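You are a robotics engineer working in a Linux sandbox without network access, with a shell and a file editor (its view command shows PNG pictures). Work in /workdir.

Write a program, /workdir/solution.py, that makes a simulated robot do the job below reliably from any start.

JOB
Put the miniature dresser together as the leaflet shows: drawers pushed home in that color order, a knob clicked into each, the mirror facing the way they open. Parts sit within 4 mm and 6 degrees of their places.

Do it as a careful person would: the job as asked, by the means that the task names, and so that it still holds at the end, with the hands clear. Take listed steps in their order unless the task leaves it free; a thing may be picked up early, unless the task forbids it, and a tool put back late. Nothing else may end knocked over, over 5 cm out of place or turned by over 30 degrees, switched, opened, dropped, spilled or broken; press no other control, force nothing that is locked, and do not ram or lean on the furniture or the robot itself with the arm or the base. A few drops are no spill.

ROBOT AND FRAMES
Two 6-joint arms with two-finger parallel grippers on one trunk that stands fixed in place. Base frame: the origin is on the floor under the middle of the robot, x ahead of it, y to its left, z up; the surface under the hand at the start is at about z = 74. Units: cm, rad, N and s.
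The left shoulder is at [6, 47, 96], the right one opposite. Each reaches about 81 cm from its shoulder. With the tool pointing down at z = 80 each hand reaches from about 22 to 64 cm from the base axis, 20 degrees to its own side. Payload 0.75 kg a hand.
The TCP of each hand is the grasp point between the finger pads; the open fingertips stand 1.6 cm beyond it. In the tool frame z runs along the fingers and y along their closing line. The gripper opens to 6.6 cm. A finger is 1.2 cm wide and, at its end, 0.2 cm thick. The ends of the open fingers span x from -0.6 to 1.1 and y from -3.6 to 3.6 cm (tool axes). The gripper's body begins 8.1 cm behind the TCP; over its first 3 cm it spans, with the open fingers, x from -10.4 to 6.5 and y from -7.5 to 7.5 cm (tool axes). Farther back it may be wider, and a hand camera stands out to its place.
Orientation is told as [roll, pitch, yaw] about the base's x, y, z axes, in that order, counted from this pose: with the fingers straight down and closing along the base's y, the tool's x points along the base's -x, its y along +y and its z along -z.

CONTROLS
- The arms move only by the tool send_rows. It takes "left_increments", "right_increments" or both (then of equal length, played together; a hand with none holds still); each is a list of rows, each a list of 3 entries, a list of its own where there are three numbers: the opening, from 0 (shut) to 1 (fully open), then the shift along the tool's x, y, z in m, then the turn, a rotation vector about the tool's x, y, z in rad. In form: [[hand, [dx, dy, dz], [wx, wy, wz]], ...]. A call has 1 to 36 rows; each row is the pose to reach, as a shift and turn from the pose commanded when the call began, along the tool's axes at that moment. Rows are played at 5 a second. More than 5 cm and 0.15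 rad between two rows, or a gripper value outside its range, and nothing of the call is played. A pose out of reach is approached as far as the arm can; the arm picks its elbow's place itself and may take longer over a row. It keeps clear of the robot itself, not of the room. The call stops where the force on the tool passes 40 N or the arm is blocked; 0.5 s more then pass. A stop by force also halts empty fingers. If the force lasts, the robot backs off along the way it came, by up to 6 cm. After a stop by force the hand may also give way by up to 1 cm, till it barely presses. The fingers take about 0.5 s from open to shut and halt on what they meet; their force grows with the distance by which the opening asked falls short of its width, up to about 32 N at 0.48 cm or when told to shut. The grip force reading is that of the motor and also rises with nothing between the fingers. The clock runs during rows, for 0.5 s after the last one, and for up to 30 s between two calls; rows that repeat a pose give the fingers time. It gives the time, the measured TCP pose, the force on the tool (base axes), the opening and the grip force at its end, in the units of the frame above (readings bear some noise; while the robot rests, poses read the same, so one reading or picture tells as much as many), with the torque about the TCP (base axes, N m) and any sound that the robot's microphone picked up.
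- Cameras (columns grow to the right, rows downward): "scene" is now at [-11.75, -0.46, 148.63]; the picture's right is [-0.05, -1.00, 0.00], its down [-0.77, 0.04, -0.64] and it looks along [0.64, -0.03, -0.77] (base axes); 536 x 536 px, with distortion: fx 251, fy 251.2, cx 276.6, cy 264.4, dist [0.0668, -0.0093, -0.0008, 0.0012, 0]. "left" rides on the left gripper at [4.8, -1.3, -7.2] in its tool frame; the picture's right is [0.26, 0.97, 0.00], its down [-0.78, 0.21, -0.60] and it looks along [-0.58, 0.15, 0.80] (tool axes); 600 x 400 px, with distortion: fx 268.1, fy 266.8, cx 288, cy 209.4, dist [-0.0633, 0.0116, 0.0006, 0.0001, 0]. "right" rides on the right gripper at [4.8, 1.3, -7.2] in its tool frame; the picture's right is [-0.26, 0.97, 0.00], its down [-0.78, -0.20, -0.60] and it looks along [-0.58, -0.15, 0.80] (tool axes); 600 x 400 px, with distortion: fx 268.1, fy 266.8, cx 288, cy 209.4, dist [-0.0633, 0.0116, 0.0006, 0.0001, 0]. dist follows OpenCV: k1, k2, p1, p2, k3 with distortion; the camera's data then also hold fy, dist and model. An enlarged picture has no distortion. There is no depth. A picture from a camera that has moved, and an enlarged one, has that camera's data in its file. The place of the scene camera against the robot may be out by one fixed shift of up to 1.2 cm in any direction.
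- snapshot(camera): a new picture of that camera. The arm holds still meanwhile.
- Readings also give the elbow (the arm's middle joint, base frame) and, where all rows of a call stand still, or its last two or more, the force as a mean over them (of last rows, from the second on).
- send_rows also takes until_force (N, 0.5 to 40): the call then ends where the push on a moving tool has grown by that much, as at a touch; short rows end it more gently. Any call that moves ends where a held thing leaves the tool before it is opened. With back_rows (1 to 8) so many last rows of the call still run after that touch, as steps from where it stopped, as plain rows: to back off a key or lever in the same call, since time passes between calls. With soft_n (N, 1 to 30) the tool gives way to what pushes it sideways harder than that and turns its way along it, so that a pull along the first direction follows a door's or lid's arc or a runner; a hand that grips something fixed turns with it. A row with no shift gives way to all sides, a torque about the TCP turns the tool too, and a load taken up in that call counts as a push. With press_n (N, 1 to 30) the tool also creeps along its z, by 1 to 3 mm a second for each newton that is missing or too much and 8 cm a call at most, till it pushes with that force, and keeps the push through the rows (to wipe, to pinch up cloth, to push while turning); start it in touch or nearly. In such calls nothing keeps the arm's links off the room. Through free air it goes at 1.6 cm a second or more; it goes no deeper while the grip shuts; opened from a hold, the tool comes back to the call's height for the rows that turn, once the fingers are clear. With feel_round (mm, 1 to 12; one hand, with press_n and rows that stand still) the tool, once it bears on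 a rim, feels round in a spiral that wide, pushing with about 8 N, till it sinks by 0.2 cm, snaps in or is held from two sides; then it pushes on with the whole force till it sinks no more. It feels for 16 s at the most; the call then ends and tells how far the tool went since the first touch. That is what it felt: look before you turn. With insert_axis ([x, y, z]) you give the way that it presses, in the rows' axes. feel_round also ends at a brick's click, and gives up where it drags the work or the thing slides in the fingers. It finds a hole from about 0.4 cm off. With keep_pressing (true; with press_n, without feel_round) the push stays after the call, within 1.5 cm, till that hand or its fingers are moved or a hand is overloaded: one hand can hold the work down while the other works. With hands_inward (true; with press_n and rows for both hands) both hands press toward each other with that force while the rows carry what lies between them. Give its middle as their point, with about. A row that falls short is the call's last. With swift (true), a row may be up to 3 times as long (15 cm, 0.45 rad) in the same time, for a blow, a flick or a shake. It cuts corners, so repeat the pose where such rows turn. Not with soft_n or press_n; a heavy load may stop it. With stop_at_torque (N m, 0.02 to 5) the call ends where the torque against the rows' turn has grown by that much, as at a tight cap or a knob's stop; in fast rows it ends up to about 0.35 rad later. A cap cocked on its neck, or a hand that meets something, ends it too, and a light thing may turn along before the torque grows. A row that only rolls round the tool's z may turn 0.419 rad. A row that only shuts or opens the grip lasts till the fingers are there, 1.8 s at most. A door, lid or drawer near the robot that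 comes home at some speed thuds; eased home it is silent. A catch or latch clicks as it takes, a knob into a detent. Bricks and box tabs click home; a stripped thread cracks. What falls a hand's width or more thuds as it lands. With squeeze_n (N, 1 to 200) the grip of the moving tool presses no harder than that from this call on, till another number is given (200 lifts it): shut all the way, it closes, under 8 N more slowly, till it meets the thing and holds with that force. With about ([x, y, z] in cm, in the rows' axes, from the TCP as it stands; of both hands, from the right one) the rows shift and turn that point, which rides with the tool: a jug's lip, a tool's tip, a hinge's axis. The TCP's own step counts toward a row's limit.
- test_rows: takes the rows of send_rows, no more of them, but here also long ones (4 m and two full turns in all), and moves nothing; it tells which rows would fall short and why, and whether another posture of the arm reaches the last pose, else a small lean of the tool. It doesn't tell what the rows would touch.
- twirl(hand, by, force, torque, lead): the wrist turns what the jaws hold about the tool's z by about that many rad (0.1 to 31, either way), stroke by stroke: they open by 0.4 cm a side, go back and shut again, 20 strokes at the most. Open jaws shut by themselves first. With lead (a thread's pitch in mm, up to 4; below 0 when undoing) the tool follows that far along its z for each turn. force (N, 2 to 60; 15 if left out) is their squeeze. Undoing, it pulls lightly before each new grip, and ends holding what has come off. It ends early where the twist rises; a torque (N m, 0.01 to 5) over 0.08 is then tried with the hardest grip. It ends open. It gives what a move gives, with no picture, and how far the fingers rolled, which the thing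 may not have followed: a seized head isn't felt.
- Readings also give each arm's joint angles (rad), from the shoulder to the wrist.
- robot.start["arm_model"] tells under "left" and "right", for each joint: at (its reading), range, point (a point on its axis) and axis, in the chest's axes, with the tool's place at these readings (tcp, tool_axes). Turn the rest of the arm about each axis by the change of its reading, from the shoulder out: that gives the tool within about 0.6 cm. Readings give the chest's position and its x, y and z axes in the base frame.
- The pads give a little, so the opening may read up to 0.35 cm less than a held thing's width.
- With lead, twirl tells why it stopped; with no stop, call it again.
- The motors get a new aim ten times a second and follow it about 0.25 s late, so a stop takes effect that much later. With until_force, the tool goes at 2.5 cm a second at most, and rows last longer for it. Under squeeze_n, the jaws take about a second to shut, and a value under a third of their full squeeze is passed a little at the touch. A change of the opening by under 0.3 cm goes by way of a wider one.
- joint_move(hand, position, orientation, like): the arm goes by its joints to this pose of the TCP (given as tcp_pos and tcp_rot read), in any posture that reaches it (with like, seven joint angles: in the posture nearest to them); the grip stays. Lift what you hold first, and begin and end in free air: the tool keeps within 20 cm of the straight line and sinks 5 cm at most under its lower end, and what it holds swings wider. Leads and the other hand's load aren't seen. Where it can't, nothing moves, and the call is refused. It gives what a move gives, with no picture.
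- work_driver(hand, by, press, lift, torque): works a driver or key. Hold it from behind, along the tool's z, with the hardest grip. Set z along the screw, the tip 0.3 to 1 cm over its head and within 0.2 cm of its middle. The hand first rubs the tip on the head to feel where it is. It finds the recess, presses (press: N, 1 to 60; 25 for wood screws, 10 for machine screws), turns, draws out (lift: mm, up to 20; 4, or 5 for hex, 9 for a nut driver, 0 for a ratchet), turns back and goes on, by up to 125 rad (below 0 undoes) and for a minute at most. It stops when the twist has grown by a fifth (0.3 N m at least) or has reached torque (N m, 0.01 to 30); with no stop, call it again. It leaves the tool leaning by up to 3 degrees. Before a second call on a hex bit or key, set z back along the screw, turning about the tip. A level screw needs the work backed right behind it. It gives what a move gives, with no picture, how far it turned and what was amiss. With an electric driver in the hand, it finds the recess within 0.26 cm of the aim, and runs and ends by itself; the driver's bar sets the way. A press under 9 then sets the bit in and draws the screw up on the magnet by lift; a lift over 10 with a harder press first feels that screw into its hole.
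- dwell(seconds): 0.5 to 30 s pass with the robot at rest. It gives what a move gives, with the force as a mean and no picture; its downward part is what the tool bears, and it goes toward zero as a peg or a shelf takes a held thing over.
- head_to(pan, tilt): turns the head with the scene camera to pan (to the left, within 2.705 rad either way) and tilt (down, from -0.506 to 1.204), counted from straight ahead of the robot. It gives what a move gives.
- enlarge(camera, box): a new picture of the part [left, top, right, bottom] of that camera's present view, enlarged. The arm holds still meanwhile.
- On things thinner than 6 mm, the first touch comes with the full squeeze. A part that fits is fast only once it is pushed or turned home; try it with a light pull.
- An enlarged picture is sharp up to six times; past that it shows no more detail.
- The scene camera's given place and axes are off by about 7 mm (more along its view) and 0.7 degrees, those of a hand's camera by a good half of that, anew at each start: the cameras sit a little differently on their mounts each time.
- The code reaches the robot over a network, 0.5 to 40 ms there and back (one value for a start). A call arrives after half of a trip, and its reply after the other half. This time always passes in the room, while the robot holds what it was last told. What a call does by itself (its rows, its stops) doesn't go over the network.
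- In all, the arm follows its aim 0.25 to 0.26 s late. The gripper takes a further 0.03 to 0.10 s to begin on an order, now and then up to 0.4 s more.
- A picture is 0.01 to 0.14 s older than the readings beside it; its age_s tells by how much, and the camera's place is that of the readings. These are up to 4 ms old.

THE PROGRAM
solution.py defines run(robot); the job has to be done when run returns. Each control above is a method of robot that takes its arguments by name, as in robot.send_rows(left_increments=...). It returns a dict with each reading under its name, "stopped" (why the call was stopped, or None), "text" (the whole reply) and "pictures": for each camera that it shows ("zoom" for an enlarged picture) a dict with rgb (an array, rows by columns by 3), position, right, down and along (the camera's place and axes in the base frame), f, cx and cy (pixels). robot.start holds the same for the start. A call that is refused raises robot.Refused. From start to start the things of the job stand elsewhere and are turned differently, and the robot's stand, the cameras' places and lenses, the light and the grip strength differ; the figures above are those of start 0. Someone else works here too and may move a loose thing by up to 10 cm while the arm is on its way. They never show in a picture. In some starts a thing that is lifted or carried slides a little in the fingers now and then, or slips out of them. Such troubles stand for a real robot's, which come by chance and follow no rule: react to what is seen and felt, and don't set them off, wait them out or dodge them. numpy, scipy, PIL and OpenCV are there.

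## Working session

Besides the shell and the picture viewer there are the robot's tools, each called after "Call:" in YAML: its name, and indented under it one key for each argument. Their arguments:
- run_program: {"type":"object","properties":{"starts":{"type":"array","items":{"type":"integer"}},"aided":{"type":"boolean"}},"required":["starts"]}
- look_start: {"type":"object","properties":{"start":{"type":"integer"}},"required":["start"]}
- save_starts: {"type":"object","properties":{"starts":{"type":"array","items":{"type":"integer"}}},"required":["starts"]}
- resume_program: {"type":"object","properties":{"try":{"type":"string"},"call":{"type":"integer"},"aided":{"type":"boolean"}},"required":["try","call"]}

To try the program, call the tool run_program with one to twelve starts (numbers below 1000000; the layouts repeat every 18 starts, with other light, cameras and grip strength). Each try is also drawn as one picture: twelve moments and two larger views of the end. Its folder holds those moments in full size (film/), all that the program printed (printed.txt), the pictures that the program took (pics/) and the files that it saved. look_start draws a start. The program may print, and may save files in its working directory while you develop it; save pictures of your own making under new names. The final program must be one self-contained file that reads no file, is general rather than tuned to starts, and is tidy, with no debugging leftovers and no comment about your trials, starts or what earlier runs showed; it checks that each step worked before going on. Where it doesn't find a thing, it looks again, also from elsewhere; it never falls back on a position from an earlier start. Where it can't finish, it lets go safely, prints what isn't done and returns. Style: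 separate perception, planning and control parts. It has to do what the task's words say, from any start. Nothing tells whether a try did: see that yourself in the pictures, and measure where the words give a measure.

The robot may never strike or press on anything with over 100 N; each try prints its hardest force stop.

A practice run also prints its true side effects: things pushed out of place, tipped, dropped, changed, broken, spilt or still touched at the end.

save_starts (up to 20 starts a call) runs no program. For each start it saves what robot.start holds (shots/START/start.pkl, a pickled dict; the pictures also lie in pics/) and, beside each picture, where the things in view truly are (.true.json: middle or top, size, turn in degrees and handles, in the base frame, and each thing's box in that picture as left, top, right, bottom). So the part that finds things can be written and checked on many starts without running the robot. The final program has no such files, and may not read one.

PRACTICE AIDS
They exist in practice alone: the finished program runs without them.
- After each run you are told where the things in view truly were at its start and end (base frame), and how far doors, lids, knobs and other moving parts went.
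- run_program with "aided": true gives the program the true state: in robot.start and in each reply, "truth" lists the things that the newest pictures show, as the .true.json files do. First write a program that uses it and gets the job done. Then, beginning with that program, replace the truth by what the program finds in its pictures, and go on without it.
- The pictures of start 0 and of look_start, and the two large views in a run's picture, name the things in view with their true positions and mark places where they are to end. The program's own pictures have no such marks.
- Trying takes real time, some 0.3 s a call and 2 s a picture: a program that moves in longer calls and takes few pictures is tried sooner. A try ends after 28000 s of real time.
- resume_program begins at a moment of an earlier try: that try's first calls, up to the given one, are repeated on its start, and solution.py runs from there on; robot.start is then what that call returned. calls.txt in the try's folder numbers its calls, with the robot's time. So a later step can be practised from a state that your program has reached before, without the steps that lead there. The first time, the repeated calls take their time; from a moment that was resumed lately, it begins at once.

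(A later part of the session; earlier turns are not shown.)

```bash
cd /workdir; ls; wc -l src/*
```

```text
dev
pics
runs
shots
solution.py
src
src_planA
src_v7
start0
v
   186 src/a_geometry.py
   194 src/b_shapes.py
   441 src/c_vision.py
   346 src/d_finding.py
   494 src/e_planning.py
   370 src/f_control.py
   398 src/g_skills.py
   129 src/h_job.py
  2558 total
```

```bash
cd /workdir; cat src/e_planning.py
```

```text
# ======================================================================================
# Planning: free space, grips and moves
# ======================================================================================

BACK_OFF = 4.5
CHASSIS_FRONT, CHASSIS_TOP, CHASSIS_MARGIN = 17.0, 83.0, 1.1
CHASSIS = Frame(np.eye(4), None, Shape("chassis", [block((-20, CHASSIS_FRONT), (-70, 70), (40, CHASSIS_TOP), ROBOT)]))
# What the robot keeps off its forearm, and what it keeps off its chassis: balls (x, y, z, radius) in the tool frame.
HAND_CORNERS = np.array([(-10.6, y, z, 0) for y in (-2.6, 2.6) for z in (-16, -10)] + [(0, y, -11.2, 0) for y in (-7.7, 7.7)])
HAND_BULK = np.array([(x, y, z, 0.5) for x, z in ((-10, -9.8), (-10, -11.4), (-10, -13), (-7, -15)) for y in (-2, 2)]
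                     + [(0, y, z, 0.5) for y in (-7.2, 7.2) for z in (-8.5, -10.7)]
                     + [(0, 0, z, radius) for z, radius in ((0, 1.8), (-4.5, 2.6), (-13.5, 3.9), (-17, 3.7), (-20, 3.0))] + [(4.7, 0, -9, 1.5)])


def hand_balls(width):
    """The hand as balls (x, y, z, radius) in the tool frame; the fingers are points along their edges."""
    sections = np.vstack([(1.65, -0.35, 1.0, 0.0, 0.25), FINGER_SECTIONS[1:]])[::-1]
    balls = []
    for z in (1.65, 0.8, 0.0, -1.0, -2.0, -3.2, -4.6, -6.2):
        low, high, inner, outer = (np.interp(z, sections[:, 0], sections[:, k]) for k in range(1, 5))
        balls += [(x, side * (width / 2 + y), z, 0) for side in (-1, 1)
                  for x, y in ((low, inner), (high, inner), (low, outer), (high, outer), ((low + high) / 2, outer))]
    balls += [(0, y, -10, 2.3) for y in (-6, -4, 4, 6)] + [(x, y, -10, 2.3) for x in (-1.5, 1.5) for y in (-2, 0, 2)]
    balls += [(0, 0, z, 4.2) for z in (-13.5, -17, -20)]
    balls += [(x, y, z, 2.5) for x, z in ((-5.5, -12.5), (-8.6, -11.8), (-8.6, -14.2), (4.7, -9)) for y in (-1.2, 1.2)]
    return np.array(balls, float)


def arm_balls(model, postures, carried):
    """Centres (..., n, 3) and radii of the balls that ride on the tool, followed by those of the forearm."""
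    elbow, wrist, tool, _ = model.links(postures)
    riding = np.einsum("...ij,nj->...ni", tool[..., :3, :3], carried[:, :3]) + tool[..., None, :3, 3]
    forearm = elbow[..., None, :] + np.linspace(0, 0.87, 8)[:, None] * (wrist - elbow)[..., None, :]
    return np.concatenate([riding, forearm], -2), np.r_[carried[:, 3], np.full(8, 4.0)]


def skin(bodies, spacing=2.4):
    """Points all over the boxes of some bodies."""
    points = []
    for body in bodies:
        for low, high in body.shape.boxes:
            counts = np.ceil((high - low) / spacing).astype(int) + 1
            grid = np.stack(np.meshgrid(*(np.linspace(a, b, n) for a, b, n in zip(low, high, counts))), -1).reshape(-1, 3)
            points.append(apply(body.world, grid[((grid == low) | (grid == high)).any(1)]))
    points = np.vstack(points)
    return points[np.unique(np.rint(points / (0.3 * spacing)), axis=0, return_index=True)[1]]


def strain(model, postures):
    """A cost that is near 0 for easy postures, rises toward the robot's own limits and is infinite beyond them."""
    margin = np.minimum(postures - JOINT_LOW, JOINT_HIGH - postures)
    elbow, wrist, tool, _ = Kinematics.links(model, postures)
    corners, bulk = (np.einsum("...ij,nj->...ni", tool[..., :3, :3], balls[:, :3]) + tool[..., None, :3, 3] for balls in (HAND_CORNERS, HAND_BULK))
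    corners, back = corners - wrist[..., None, :], unit(elbow - wrist)[..., None, :]
    apart = np.linalg.norm(corners - back * np.maximum((corners * back).sum(-1, keepdims=True), 0), axis=-1).min(-1) - 4
    outside = np.maximum(bulk[..., ::2] - (CHASSIS_FRONT, CHASSIS_TOP) - CHASSIS_MARGIN, 0)
    apart = np.minimum(apart, 2 * (np.linalg.norm(outside, axis=-1) - HAND_BULK[:, 3]).min(-1))
    cost = 2 * np.exp(-np.maximum(margin, 0) / (0.1, 0.1, 0.2, 0.1, 0.15, 0.1)).sum(-1) + np.exp(-np.maximum(apart, 0))
    return np.where((margin > 0).all(-1) & (apart > 0), cost, np.inf)


class Space:
    """The room that one arm has among some bodies and the other arm, with a finger opening and perhaps a load."""

    def __init__(self, model, bodies, width, other=None, load=None):
        self.model, self.other = model, other
        self.obstacles = Obstacles([*bodies, CHASSIS])
        self.carried = hand_balls(width)
        if load is not None:
            self.carried = np.vstack([self.carried, np.insert(load, 3, 0, 1)])

    def clearance(self, postures):
        centres, radii = arm_balls(self.model, postures, self.carried)
        nearest = (self.obstacles.distance(centres) - radii).min(-1)
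        if self.other is not None:
            for centre, radius in zip(*self.other):
                if np.linalg.norm(np.clip(centre, centres.min((0, 1)), centres.max((0, 1))) - centre) < 14:
                    nearest = np.minimum(nearest, (np.linalg.norm(centres - centre, axis=-1) - radii).min(-1) - radius - 1)
        return nearest

    def dense(self, corners, step=3.0, turn_step=0.115):
        """Postures along straight joint moves through the corners, near enough together to be rows."""
        path = [corners[0]]
        for start, end in zip(corners, corners[1:]):
            shares = np.linspace(0, 1, 25)
            tools = self.model.tool(start + shares[:, None] * (end - start))
            cosines = (np.einsum("nij,nij->n", tools[1:, :3, :3], tools[:-1, :3, :3]) - 1) / 2
            lengths = np.maximum(np.linalg.norm(np.diff(tools[:, :3, 3], axis=0), axis=1) / step, np.arccos(np.clip(cosines, -1, 1)) / turn_step)
            lengths = np.r_[0, np.cumsum(np.maximum(lengths, np.abs(end - start).max() / 24 / 0.2) + 1e-6)]
            marks = np.linspace(0, lengths[-1], math.ceil(lengths[-1]) + 1)[1:]
            path += list(start + np.interp(marks, lengths, shares)[:, None] * (end - start))

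    def free(self, path, ends, margin):
        """Whether a path keeps the margin, and stays above low clutter, except as it leaves and nears its ends."""
        if not np.isfinite(strain(self.model, path[1:])).all():
            return False
        tools = self.model.tool(path)
        away = [np.linalg.norm(tools[:, :3, 3] - tools[k, :3, 3], axis=1) for k in (0, -1)]
        aside = np.min([np.linalg.norm(tools[:, :2, 3] - tools[k, :2, 3], axis=1) for k in (0, -1)], 0)
        lowest = (tools[:, 2, :3] @ self.carried[:, :3].T - self.carried[:, 3]).min(1) + tools[:, 2, 3]
        if ((lowest < TABLE + CLUTTER_HEIGHT) & (aside > 4)).any():
            return False
        needed = np.minimum(margin, np.minimum(*(end - 0.2 + 0.15 * distance for end, distance in zip(ends, away))))
        return all((self.clearance(path[k::3]) >= needed[k::3]).all() for k in range(min(3, len(path))))

    def raised(self, posture):
        """Postures above and behind this one."""
        tool = self.model.tool(posture)
        inward = unit((self.model.shoulder - tool[:3, 3]) * (1, 1, 0))
        steps = [Z * 5, Z * 10, Z * 16, -tool[:3, 2] * 6, -tool[:3, 2] * 12, Z * 10 + inward * 4, Z * 18 + inward * 8, Z * 26 + inward * 12]
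        postures, reached = self.model.solve(np.array([shift(*step) @ tool for step in steps]))
        return [q for q in postures[reached] if np.abs(q - posture).max() < 1.2]

    def route(self, start, goal):
        """A free path of postures from start to goal, or None."""
        ends = self.clearance(np.array([start, goal]))
        options = [[q for q in (start, a, b, goal) if q is not None]
                   for a in [None, *self.raised(start)] for b in [None, *self.raised(goal)]]
        random = np.random.default_rng(0)
        for corners in [options[k] for k in random.integers(len(options), size=160)]:
            middle = (corners[1] + corners[-2]) / 2 + random.normal((0, -0.3, 0, 0, 0, 0), (0.3, 0.25, 0.3, 0.4, 0.4, 0.4))
            options.append(corners[:len(corners) // 2] + [middle] + corners[len(corners) // 2:])
        options.sort(key=lambda corners: np.linalg.norm(np.diff(corners, axis=0) * (1, 1, 1, 0.4, 0.5, 0.3), axis=1).sum() + 0.15 * len(corners))
        for margin in (2.5, 1.3):
            for corners in options:
                path = self.dense(corners)
                if self.free(path, ends, margin):
                    return path
        return None

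    def straight(self, tools):
        """The postures for a row of tool poses, or None if the arm cannot run through them."""
        postures, reached = self.model.solve(np.array(tools))
        smooth = len(tools) < 2 or np.abs(np.diff(postures, axis=0)).max() < 0.6
        return postures if reached.all() and smooth and np.isfinite(strain(self.model, postures)).all() else None


class Grip:
    """A way to hold a part: the tool's pose in the part's frame, the width held and the opening to come with."""

    def __init__(self, tool, width, opening, cost):
        self.tool, self.width, self.opening, self.cost = tool, width, opening, cost


def pinches(spots, closing, approach, tilts, width, opening, depth=0.7, view=0.4, cost=0.0):
    """Grips at these spots, leaning about the closing line. `view` is the cost of having the camera on the lower side."""
    grips = []
    for spot, tilt, side in itertools.product(spots, np.radians(tilts), (-1, 1)):
        along = turn(closing * tilt) @ approach
        tool = frame(along, np.cross(side * closing, along))
        tool[:3, 3] = spot - tool[:3, :3] @ (PINCH[0], 0, PINCH[2] - depth)
        lower = np.sign(round(tool[:3, 0] @ approach, 3))
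        grips.append(Grip(tool, width, opening, cost + 0.8 * tilt ** 2 + 0.5 * (abs(view) + view * lower)))
    return grips


def edge_pinches(spots, closing, approach, tilts, width, opening):
    """Grips in which the fingertips reach as far as the spots, along the approach, and no farther."""
    return [grip for tilt in tilts for grip in pinches(np.array(spots) - approach * 0.5 * abs(math.sin(math.radians(tilt))),
                                                       closing, approach, [tilt], width, opening, 0.0)]


def grips_of(shape):
    """All the ways in which a part of this shape may be held, but for its symmetry."""
    some, many = range(-45, 46, 15), range(-70, 71, 10)
    if shape is SHELF:
        return pinches([(0, 1.3 - DEPTH / 2, 0)], Z, Y, range(-40, 41, 10), 0.5, 2.2)
    if shape is KNOB:
        return pinches([(0, 0, 1.25)], X, -Z, [*many, -150, -135, -120, 120, 135, 150], 1.7, 3.4, 0.45, -0.6)
    if shape is TOP:
        return edge_pinches([(0, BOSS_Y, PLATE + 0.4)], Y, -Z, range(-60, 61, 10), 2.3, 4.2)
    if shape is MIRROR:
        return pinches([(0, 0, 6.6)], Y, -Z, many, 0.75, 2.6) + pinches([(0, 0, 4.63)], X, -Z, many, 5.8, 6.6, 0.3, cost=2)
    if shape is CARCASS:
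        walls = (-5.86, 5.86)
        return (pinches([(x, FRONT + 1.5, z) for x in walls for z in BAYS[1:3]], X, Y, some, 0.88, 3.0, view=0)
                + pinches([(x, 0, CROWN - 1.5) for x in walls], X, -Z, some, 0.88, 3.0, view=0)
                + pinches([(0, BACK + 0.25, CROWN - 1.5)], Y, -Z, some, 0.5, 2.6, view=0))
    grips = edge_pinches([(0, 0.6, 0)], Z, Y, range(-30, 31, 10), 4.0, 5.8)
    for pitch in np.radians([-26, -18, -10, 10, 18, 26]):
        grips += pinches([(0, 0.3 + 2.3 * abs(pitch), 0)], turn(X * pitch) @ Z, turn(X * pitch) @ Y, range(-30, 31, 15), 4.1, 6.2,
                         cost=3.5 + 6 * abs(pitch))
    for tilt, y in ((40, 4.5), (45, 4.0), (50, 3.6), (55, 3.25), (60, 2.95)):
        grips += pinches([(x, y, 1.0) for x in (-5, 5)], X, Y, [-tilt], 0.4, 2.2, view=1.0, cost=0.5 * y - 2)
    return grips


def drawer_pokes():
    """Poses of the shut fingers just in front of a drawer."""
    pokes = []
    for x in (0, -2.4, 2.4):
        spot = [(x, -0.25, -0.7)]
        for poke in edge_pinches(spot, X, Y, (-30, -40, -50), 0, 0) + edge_pinches(spot, Z, Y, range(-30, 31, 10), 0, 0):
            poke.cost += abs(x)
            pokes.append(poke)
    return pokes


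def twins_of(shape):
    """The turns that leave a shape as it is."""
    if shape is SHELF:
        return np.array([np.eye(4)] + [spin(axis, np.pi) for axis in (X, Y, Z)])
    if shape is KNOB:
        return np.array([spin(Z, angle) for angle in np.arange(16) * np.pi / 8])
    return np.eye(4)[None]


class Place:
    """A pose for a part. It gets there by a straight stroke of this length, from the direction `out`."""

    def __init__(self, world, stroke, cost=0.0, out=Z):
        self.world, self.cost, self.out, self.lift = world, cost, out, shift(*(stroke * out))


class Seat:
    """Where a part is to sit in another. Heights count from there, along the way by which the part comes out."""

    # Per shape: the direction out; the heights of the first touch, of being surely inside, and of letting go; how much a twist matters.
    KINDS = {SHELF: (-Y, BACK - FRONT, 8.2, 0, 5.5), TOP: (Z, 0.77, 0.38, 0, 5.5), KNOB: (Z, PEG, 0.4, 0, 0.0), MIRROR: (Z, TAB, 0.6, 0, 1.5),
             **dict.fromkeys(DRAWERS, (-Y, BACK - FRONT + OVERHANG, 8.2, 5.6, 5.5))}

    def __init__(self, base, local, shape, twin=np.eye(4)):
        self.frame, self.shape, self.base = Frame(local @ twin, base), shape, base
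        while self.base.parent is not None:
            self.base = self.base.parent
        out, self.depth, self.inside, self.release, self.lever = self.KINDS[shape]
        out = np.rint(out @ twin[:3, :3])
        self.tip = frame(out, X, out * (shape.hull @ out).min())

    @property
    def out(self):
        return (self.frame.world @ self.tip)[:3, 2]

    def place(self, cost=0.0):
        return Place(self.pose(self.release), self.depth + 2.0 - self.release, cost, self.out)

    def pose(self, height, x=0.0, y=0.0, yaw=0.0, tilt=0.0):
        """The part's pose with its tip this high over the seat; x runs along the part's width.

        A drawer enters the middle of its bay and then sinks onto the shelf.
        """
        y += np.interp(height, (4.5, 7.5), (0, DRAWER_PLAY / 2)) * (self.shape in DRAWERS)
        return self.frame.world @ self.tip @ shift(x, y, height) @ spin(Z, yaw) @ spin(Y, tilt) @ inverse(self.tip)

    def offset(self, part):
        """Shift and turn of a part's tip from its seated pose."""
        return difference(inverse(self.pose(0) @ self.tip) @ part.world @ self.tip, np.eye(4))

    def way_in(self, x, y):
        """The offsets at which the part halts before the mouth, and those that then lead it inside.

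        A shelf leads with one corner, and a wiggle makes each corner find its groove. A drawer goes round in small circles.
        """
        depth = self.depth
        if self.shape is SHELF:
            tilt, wiggle = math.radians(2.5), math.radians(1.5)
            steps = [(h, -0.17) for h in np.linspace(0.45, 0, 16)] + [(h, 0.17) for h in np.linspace(-0.05, -0.6, 18)]
            way = [(depth + h, x + side, y, wiggle if k % 4 < 2 else -wiggle, tilt) for k, (h, side) in enumerate(steps)]
            return [(depth + 0.6, x - 0.17, y, 0, tilt)], way + [(depth - h,) for h in (0.7, 1.0, 1.4)]
        if self.shape in DRAWERS:
            turns = np.linspace(0, 3, 25)
            circles = np.minimum(0.1 + 0.1 * turns, 0.28) * np.exp(2j * np.pi * turns)
            way = [(8.6 - 0.3 * done, x + spot.real, y + 0.7 * spot.imag) for done, spot in zip(turns, circles)]
            return [(depth + 0.45, x, y), (depth - 0.5, x, y)], [(8.9, x, y), *way, (7.65,), (7.6,)]
        return [(depth + h, x, y) for h in (0.45, 0.2, -0.05)], [(h, x, y) for h in np.linspace(depth - 0.25, self.inside - 0.35, 4)]


class Move:
    """One pick and place. The grip refers to the part's pose `start`, and to the place's pose turned by `twin`."""

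    def __init__(self, arm, grip, start, place, twin, last):
        self.arm, self.grip, self.start, self.place, self.twin, self.last = arm, grip, start, place, twin, last
        self.end = place.world @ twin


class MovePlanner:
    """Chooses arm and grip for bringing a part to one of some places, by way of other places if need be."""

    REGRIP = 4.0

    def __init__(self, scene, arms, part, grips=None):
        self.part, self.arms, self.twins = part, arms, twins_of(part.shape)
        self.family = scene.family(part) or [part]
        self.others = [body for body in scene.solids() if body not in self.family]
        own = Obstacles(self.family)
        self.grips = []
        for grip in grips or grips_of(part.shape):
            balls = hand_balls(grip.opening)
            if part is arms[0].held or (own.distance(apply(part.world @ grip.tool, balls[:, :3])) - balls[:, 3]).min() > 0.05:
                self.grips.append(grip)
        self.tools = np.array([grip.tool for grip in self.grips])

    def postures(self, place):
        """Postures at the grip, backed off and lifted: (arm, grip, twin, 3, 6)."""
        tools = (place.world @ self.twins)[None] @ self.tools[:, None]
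        stages = np.stack([tools, tools @ shift(z=-BACK_OFF), place.lift @ tools], -3)
        return np.array([arm.model.solve(stages)[0] for arm in self.arms])

    def reach_costs(self, place):
        postures = self.postures(place)
        costs = np.array([strain(arm.model, q).max(-1) for arm, q in zip(self.arms, postures)])
        costs[np.ptp(postures, axis=-2).max(-1) > 1.0] = np.inf
        if self.part.shape is CARCASS:
            tools, middle = place.world @ self.tools, apply(place.world, (0, 0.8, 12))
            lever = np.abs((np.cross(middle - tools[:, :3, 3], Z) * tools[:, :3, 1]).sum(1))
            costs += np.where(lever < 7, 0.02 * lever ** 2, np.inf)[:, None]
        return costs

    def room_costs(self, place, costs):
        """The reach costs, with those of tight or blocked grips raised."""
        postures = self.postures(place)
        for a, arm in enumerate(self.arms):
            for opening in {grip.opening for grip in self.grips}:
                chosen = np.isfinite(costs[a]) & np.array([grip.opening == opening for grip in self.grips])[:, None]
                if chosen.any():
                    room = Space(arm.model, self.others, opening).clearance(postures[a][chosen].reshape(-1, 6)).reshape(-1, 3).min(1)
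                    costs[a][chosen] += np.where(room > 0.08, 1.5 * np.exp(-np.maximum(room, 0) / 0.5), np.inf)
        return costs

    def taking_costs(self):
        """What it costs to take the part where it is: (arm, grip)."""
        start = Place(self.part.world, 3.0)
        return self.room_costs(start, self.reach_costs(start)).min(-1)

    def touches(self, place):
        """The arms and grips with which the part can be reached at a place, best first."""
        costs = self.room_costs(place, self.reach_costs(place))[..., 0] + [grip.cost for grip in self.grips]
        costs += 0.3 * np.linalg.norm(self.postures(place)[:, :, 0, 0] - [[arm.q] for arm in self.arms], axis=-1)
        order = np.argsort(costs, axis=None)[:np.isfinite(costs).sum()]
        return [(self.arms[a], self.grips[g]) for a, g in zip(*np.unravel_index(order, costs.shape))]

    def onward(self, places, last):
        """The moves of a part that is held already, best first."""
        costs = np.array([self.room_costs(place, self.reach_costs(place))[0, 0] + place.cost for place in places]).ravel()
        for k in np.argsort(costs)[:np.isfinite(costs).sum()]:
            place, twin = divmod(k, len(self.twins))
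            yield Move(self.arms[0], self.grips[0], self.part.world, places[place], self.twins[twin], last)

    def moves(self, goals, stops, lift, setbacks):
        """The first moves of the best plans, best first. After setbacks other grips get their chance."""
        places = [Place(self.part.world, lift), *goals, *stops]
        full = np.array([self.reach_costs(place) for place in places])
        extra = np.array([place.cost for place in places])
        grip_costs = np.tile([grip.cost for grip in self.grips], len(self.arms))
        grip_costs += setbacks * np.random.default_rng(setbacks).random(len(grip_costs))
        is_goal, checked = np.array([place in goals for place in places]), set()
        while True:
            table = full.min(-1).reshape(len(places), -1)
            remaining, rounds = np.where(is_goal, extra, np.inf), []
            for _ in range(3 if stops else 1):
                arrival = table + remaining[:, None]
                arrival[0] = np.inf
                totals = table + arrival.min(0) + grip_costs
                rounds.append((totals.argmin(1), arrival.argmin(0)))
                remaining = np.where(is_goal, extra, totals.min(1) + self.REGRIP + extra)
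            if not np.isfinite(remaining[0]):
                return
            chain = [0]
            for best_grip, best_place in reversed(rounds):
                if not is_goal[chain[-1]]:
                    chain.append(best_place[best_grip[chain[-1]]])
            if set(chain) <= checked:
                a, g = divmod(rounds[-1][0][0], len(self.grips))
                first, second = (self.twins[full[k, a, g].argmin()] for k in chain[:2])
                yield Move(self.arms[a], self.grips[g], self.part.world @ first, places[chain[1]], second, bool(is_goal[chain[1]]))
                full[chain[1], a, g] = np.inf
            for k in set(chain) - checked:
                full[k] = self.room_costs(places[k], full[k])
                checked.add(k)


def swing(space, hull, grip, start, end):
    """Tool poses that carry the carcass low over the bench between two resting poses, never face down; or None."""
    random = np.random.default_rng(0)
    whole = turn_vector(end[:3, :3] @ start[:3, :3].T)
    turns = [whole] + [whole - 2 * np.pi * unit(whole)] * (norm(whole) > 2.2)
    first, final = (apply(matrix, CARCASS.centre)[:2] for matrix in (start, end))
    plans = [(0.3 * height + 0.1 * norm(aside) + abs(share - 0.5), vector, height, (first + final) / 2 + aside, share)
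             for vector in turns for height in (2.0, 4.0, 7.0, 11.0)
             for aside, share in [(np.zeros(2), 0.5), *zip(random.normal(0, 6, (40, 2)), random.choice([0, 0.15, 0.35, 0.5, 0.65, 0.85, 1], 40))]]
    for _, vector, height, via, share in sorted(plans, key=lambda plan: plan[0]):
        keys = np.array([(*first, 0, 0), (*first, 0, height), (*via, share, height), (*final, 1, height), (*final, 1, 2.0)])
        poses = []
        for a, b in zip(keys, keys[1:]):
            count = math.ceil(max(norm(b[:2] - a[:2]) / 1.6, abs(b[3] - a[3]) / 1.0, abs(b[2] - a[2]) * norm(vector) / 0.08))
            for x, y, done, lifted in np.linspace(a, b, count + 1)[1:]:
                rotation = turn(vector * done) @ start[:3, :3]
                middle = rotation @ CARCASS.centre
                poses.append(pose(rotation, (x - middle[0], y - middle[1], TABLE + lifted - (hull @ rotation[2]).min())))
        poses = np.array(poses)
        postures = space.straight(poses @ grip.tool)
        if postures is not None and (poses[:, 2, 1] < max(0.06, start[2, 1] + 0.01)).all():
            needed = np.minimum(1.2, space.clearance(postures[:1])[0] - 0.3 + 0.2 * np.arange(len(poses)))
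            if all((space.clearance(postures[k::4]) > needed[k::4]).all() for k in range(min(4, len(poses)))):
                return poses
    return None


def viewpoints(space, mount, target, distances=(16, 21, 27)):
    """Free postures from which the hand's camera sees a point in the upper half of its picture, easiest first."""
    tools = []
    aim = turn(X * -0.25)
    for distance, rise, bearing, roll in itertools.product(distances, (45, 62, 80), range(0, 360, 30), range(0, 360, 45)):
        rise, bearing, roll = np.radians([rise, bearing, roll])
        sight = -np.array([math.cos(rise) * math.cos(bearing), math.cos(rise) * math.sin(bearing), math.sin(rise)])
        tools.append(frame(sight, np.cross(sight, Z), target - distance * sight) @ spin(Z, roll) @ pose(aim) @ inverse(mount))
    postures = space.model.solve(np.array(tools))[0]
    costs = strain(space.model, postures) + 0.1 * np.abs(postures[:, [3, 5]]).sum(1)
    order = np.argsort(costs)[:min(240, np.isfinite(costs).sum())]
    return postures[order][space.clearance(postures[order]) > 3.0] if len(order) else postures[:0]


class Site:
    """The strip of bench, up to the sill, where the dresser is built.

    The carcass first lies there with its feet toward the robot. Then it stands facing the robot, far
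    enough from the chassis for a hand to reach the lowest drawer.
    """

    WIDTH, LYING_LENGTH, STAND_X = 14.0, 24.0, 45.5
    DRESSER = Shape("dresser", [block((-7.5, 7.5), (-6, 6.5), (0, CROWN + PLATE), UNKNOWN)])

    def __init__(self, x, y):
        self.x, self.y = x, y

    def lying(self):
        return resting(CARCASS, CARCASS.stances[1][0], -np.pi / 2, (self.x + CARCASS.centre[2], self.y))

    def standing(self, x=STAND_X, yaw=0.0):
        return resting(CARCASS, Z, yaw - np.pi / 2, (x, self.y))

    def distance(self, points, length=60.0):
        outside = np.abs(points[..., :2] - (self.x + length / 2, self.y)) - (length / 2, self.WIDTH / 2)
        return np.linalg.norm(np.maximum(outside, 0), axis=-1)

    def covers(self, part, length=60.0):
        return self.distance(skin([part], 1.0), length).min() < 1.8

    def blockers(self, scene, arms):
        """The loose parts that lie on the site, or that could not be taken once the dresser stands there."""
        def hemmed_in(part):
            planner = MovePlanner(scene, arms, part)
            planner.others = [body for body in planner.others if not body.under(scene.carcass)]
            without = planner.taking_costs().min()
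            planner.others.append(Frame(self.standing(), None, self.DRESSER))
            return planner.taking_costs().min() > without + 3

        return [part for part in scene.loose() if part in scene.drawers + scene.knobs and (self.covers(part) or hemmed_in(part))]

    @classmethod
    def choose(cls, scene, arms):
        """The site that the arms reach best and that takes the least clearing."""
        fixtures = skin([body for body in (scene.rack, scene.holder, scene.top) if body in scene.known])
        shelves = MovePlanner(scene, arms[1:], Frame(np.eye(4), None, SHELF))
        removal = {part: min(20, MovePlanner(scene, arms, part).taking_costs().min())
                   for part in scene.loose() if part in scene.drawers + scene.knobs}
        best = (np.inf, None)
        for x, y in itertools.product(np.arange(19.0, 33), np.arange(-14.0, 18)):
            site = cls(x, y)
            near_end = np.c_[np.full(5, x), y + np.linspace(-7, 7, 5)]
            if site.distance(fixtures).min() < 1.8 or x + cls.LYING_LENGTH > scene.sill.world[0, 3] - 3 or scene.room_at(near_end).min() < 2.5:
                continue
            far_seat = Place(site.lying() @ SHELF_SEATS[-1], 10)
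            cost = min(9, (shelves.reach_costs(far_seat)[0].min(-1) + [grip.cost for grip in shelves.grips]).min()) + 0.05 * abs(y)
            cost += sum(2 + removal[part] * site.covers(part, cls.LYING_LENGTH) for part in removal if site.covers(part))
            best = min(best, (cost, site), key=lambda entry: entry[0])
        return best[1]


def free_places(scene, part, site=None, count=60):
    """Places on the bare bench, and off the site if one is given, where a part can rest; a knob on its side."""
    shape, random = part.shape, np.random.default_rng(0)
    others = [body for body in scene.known if not body.under(part) and body is not scene.bench]
    tall = Obstacles([Frame(site.standing(), None, site.DRESSER)] if site else [])
    others, points, places = Obstacles(others), apply(inverse(part.world), skin([part])), []
    for x, y in scene.CELLS[::2, ::2][scene.room_at(scene.CELLS[::2, ::2]) > 2.5]:
        for yaw in random.uniform(-np.pi, np.pi) + np.arange(4) * np.pi / 2:
            world = resting(shape, shape.stances[2 * (shape is KNOB)][0], yaw, (x, y))
            there = apply(world, points)
            if (site is None or site.distance(there).min() > 2.5) and scene.room_at(there).min() > 1.4 and tall.distance(there).min() > 7:
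                room = others.distance(there).min()
                if room > 2:
                    places.append(Place(world, 3.0, 3 * math.exp(-room / 2.5) + 0.03 * norm(world[:3, 3] - part.middle)))
    return sorted(places, key=lambda place: place.cost)[:count]


def holder_seats(scene):
    """The empty holes of the holder."""
    taken = [knob.world[:2, 3] for knob in scene.knobs if knob in scene.loose()]
    return [Place(world, 3.0) for world in holder_places(scene.holder)
            if scene.holder in scene.known and all(norm(spot - world[:2, 3]) > 2 for spot in taken)]
```

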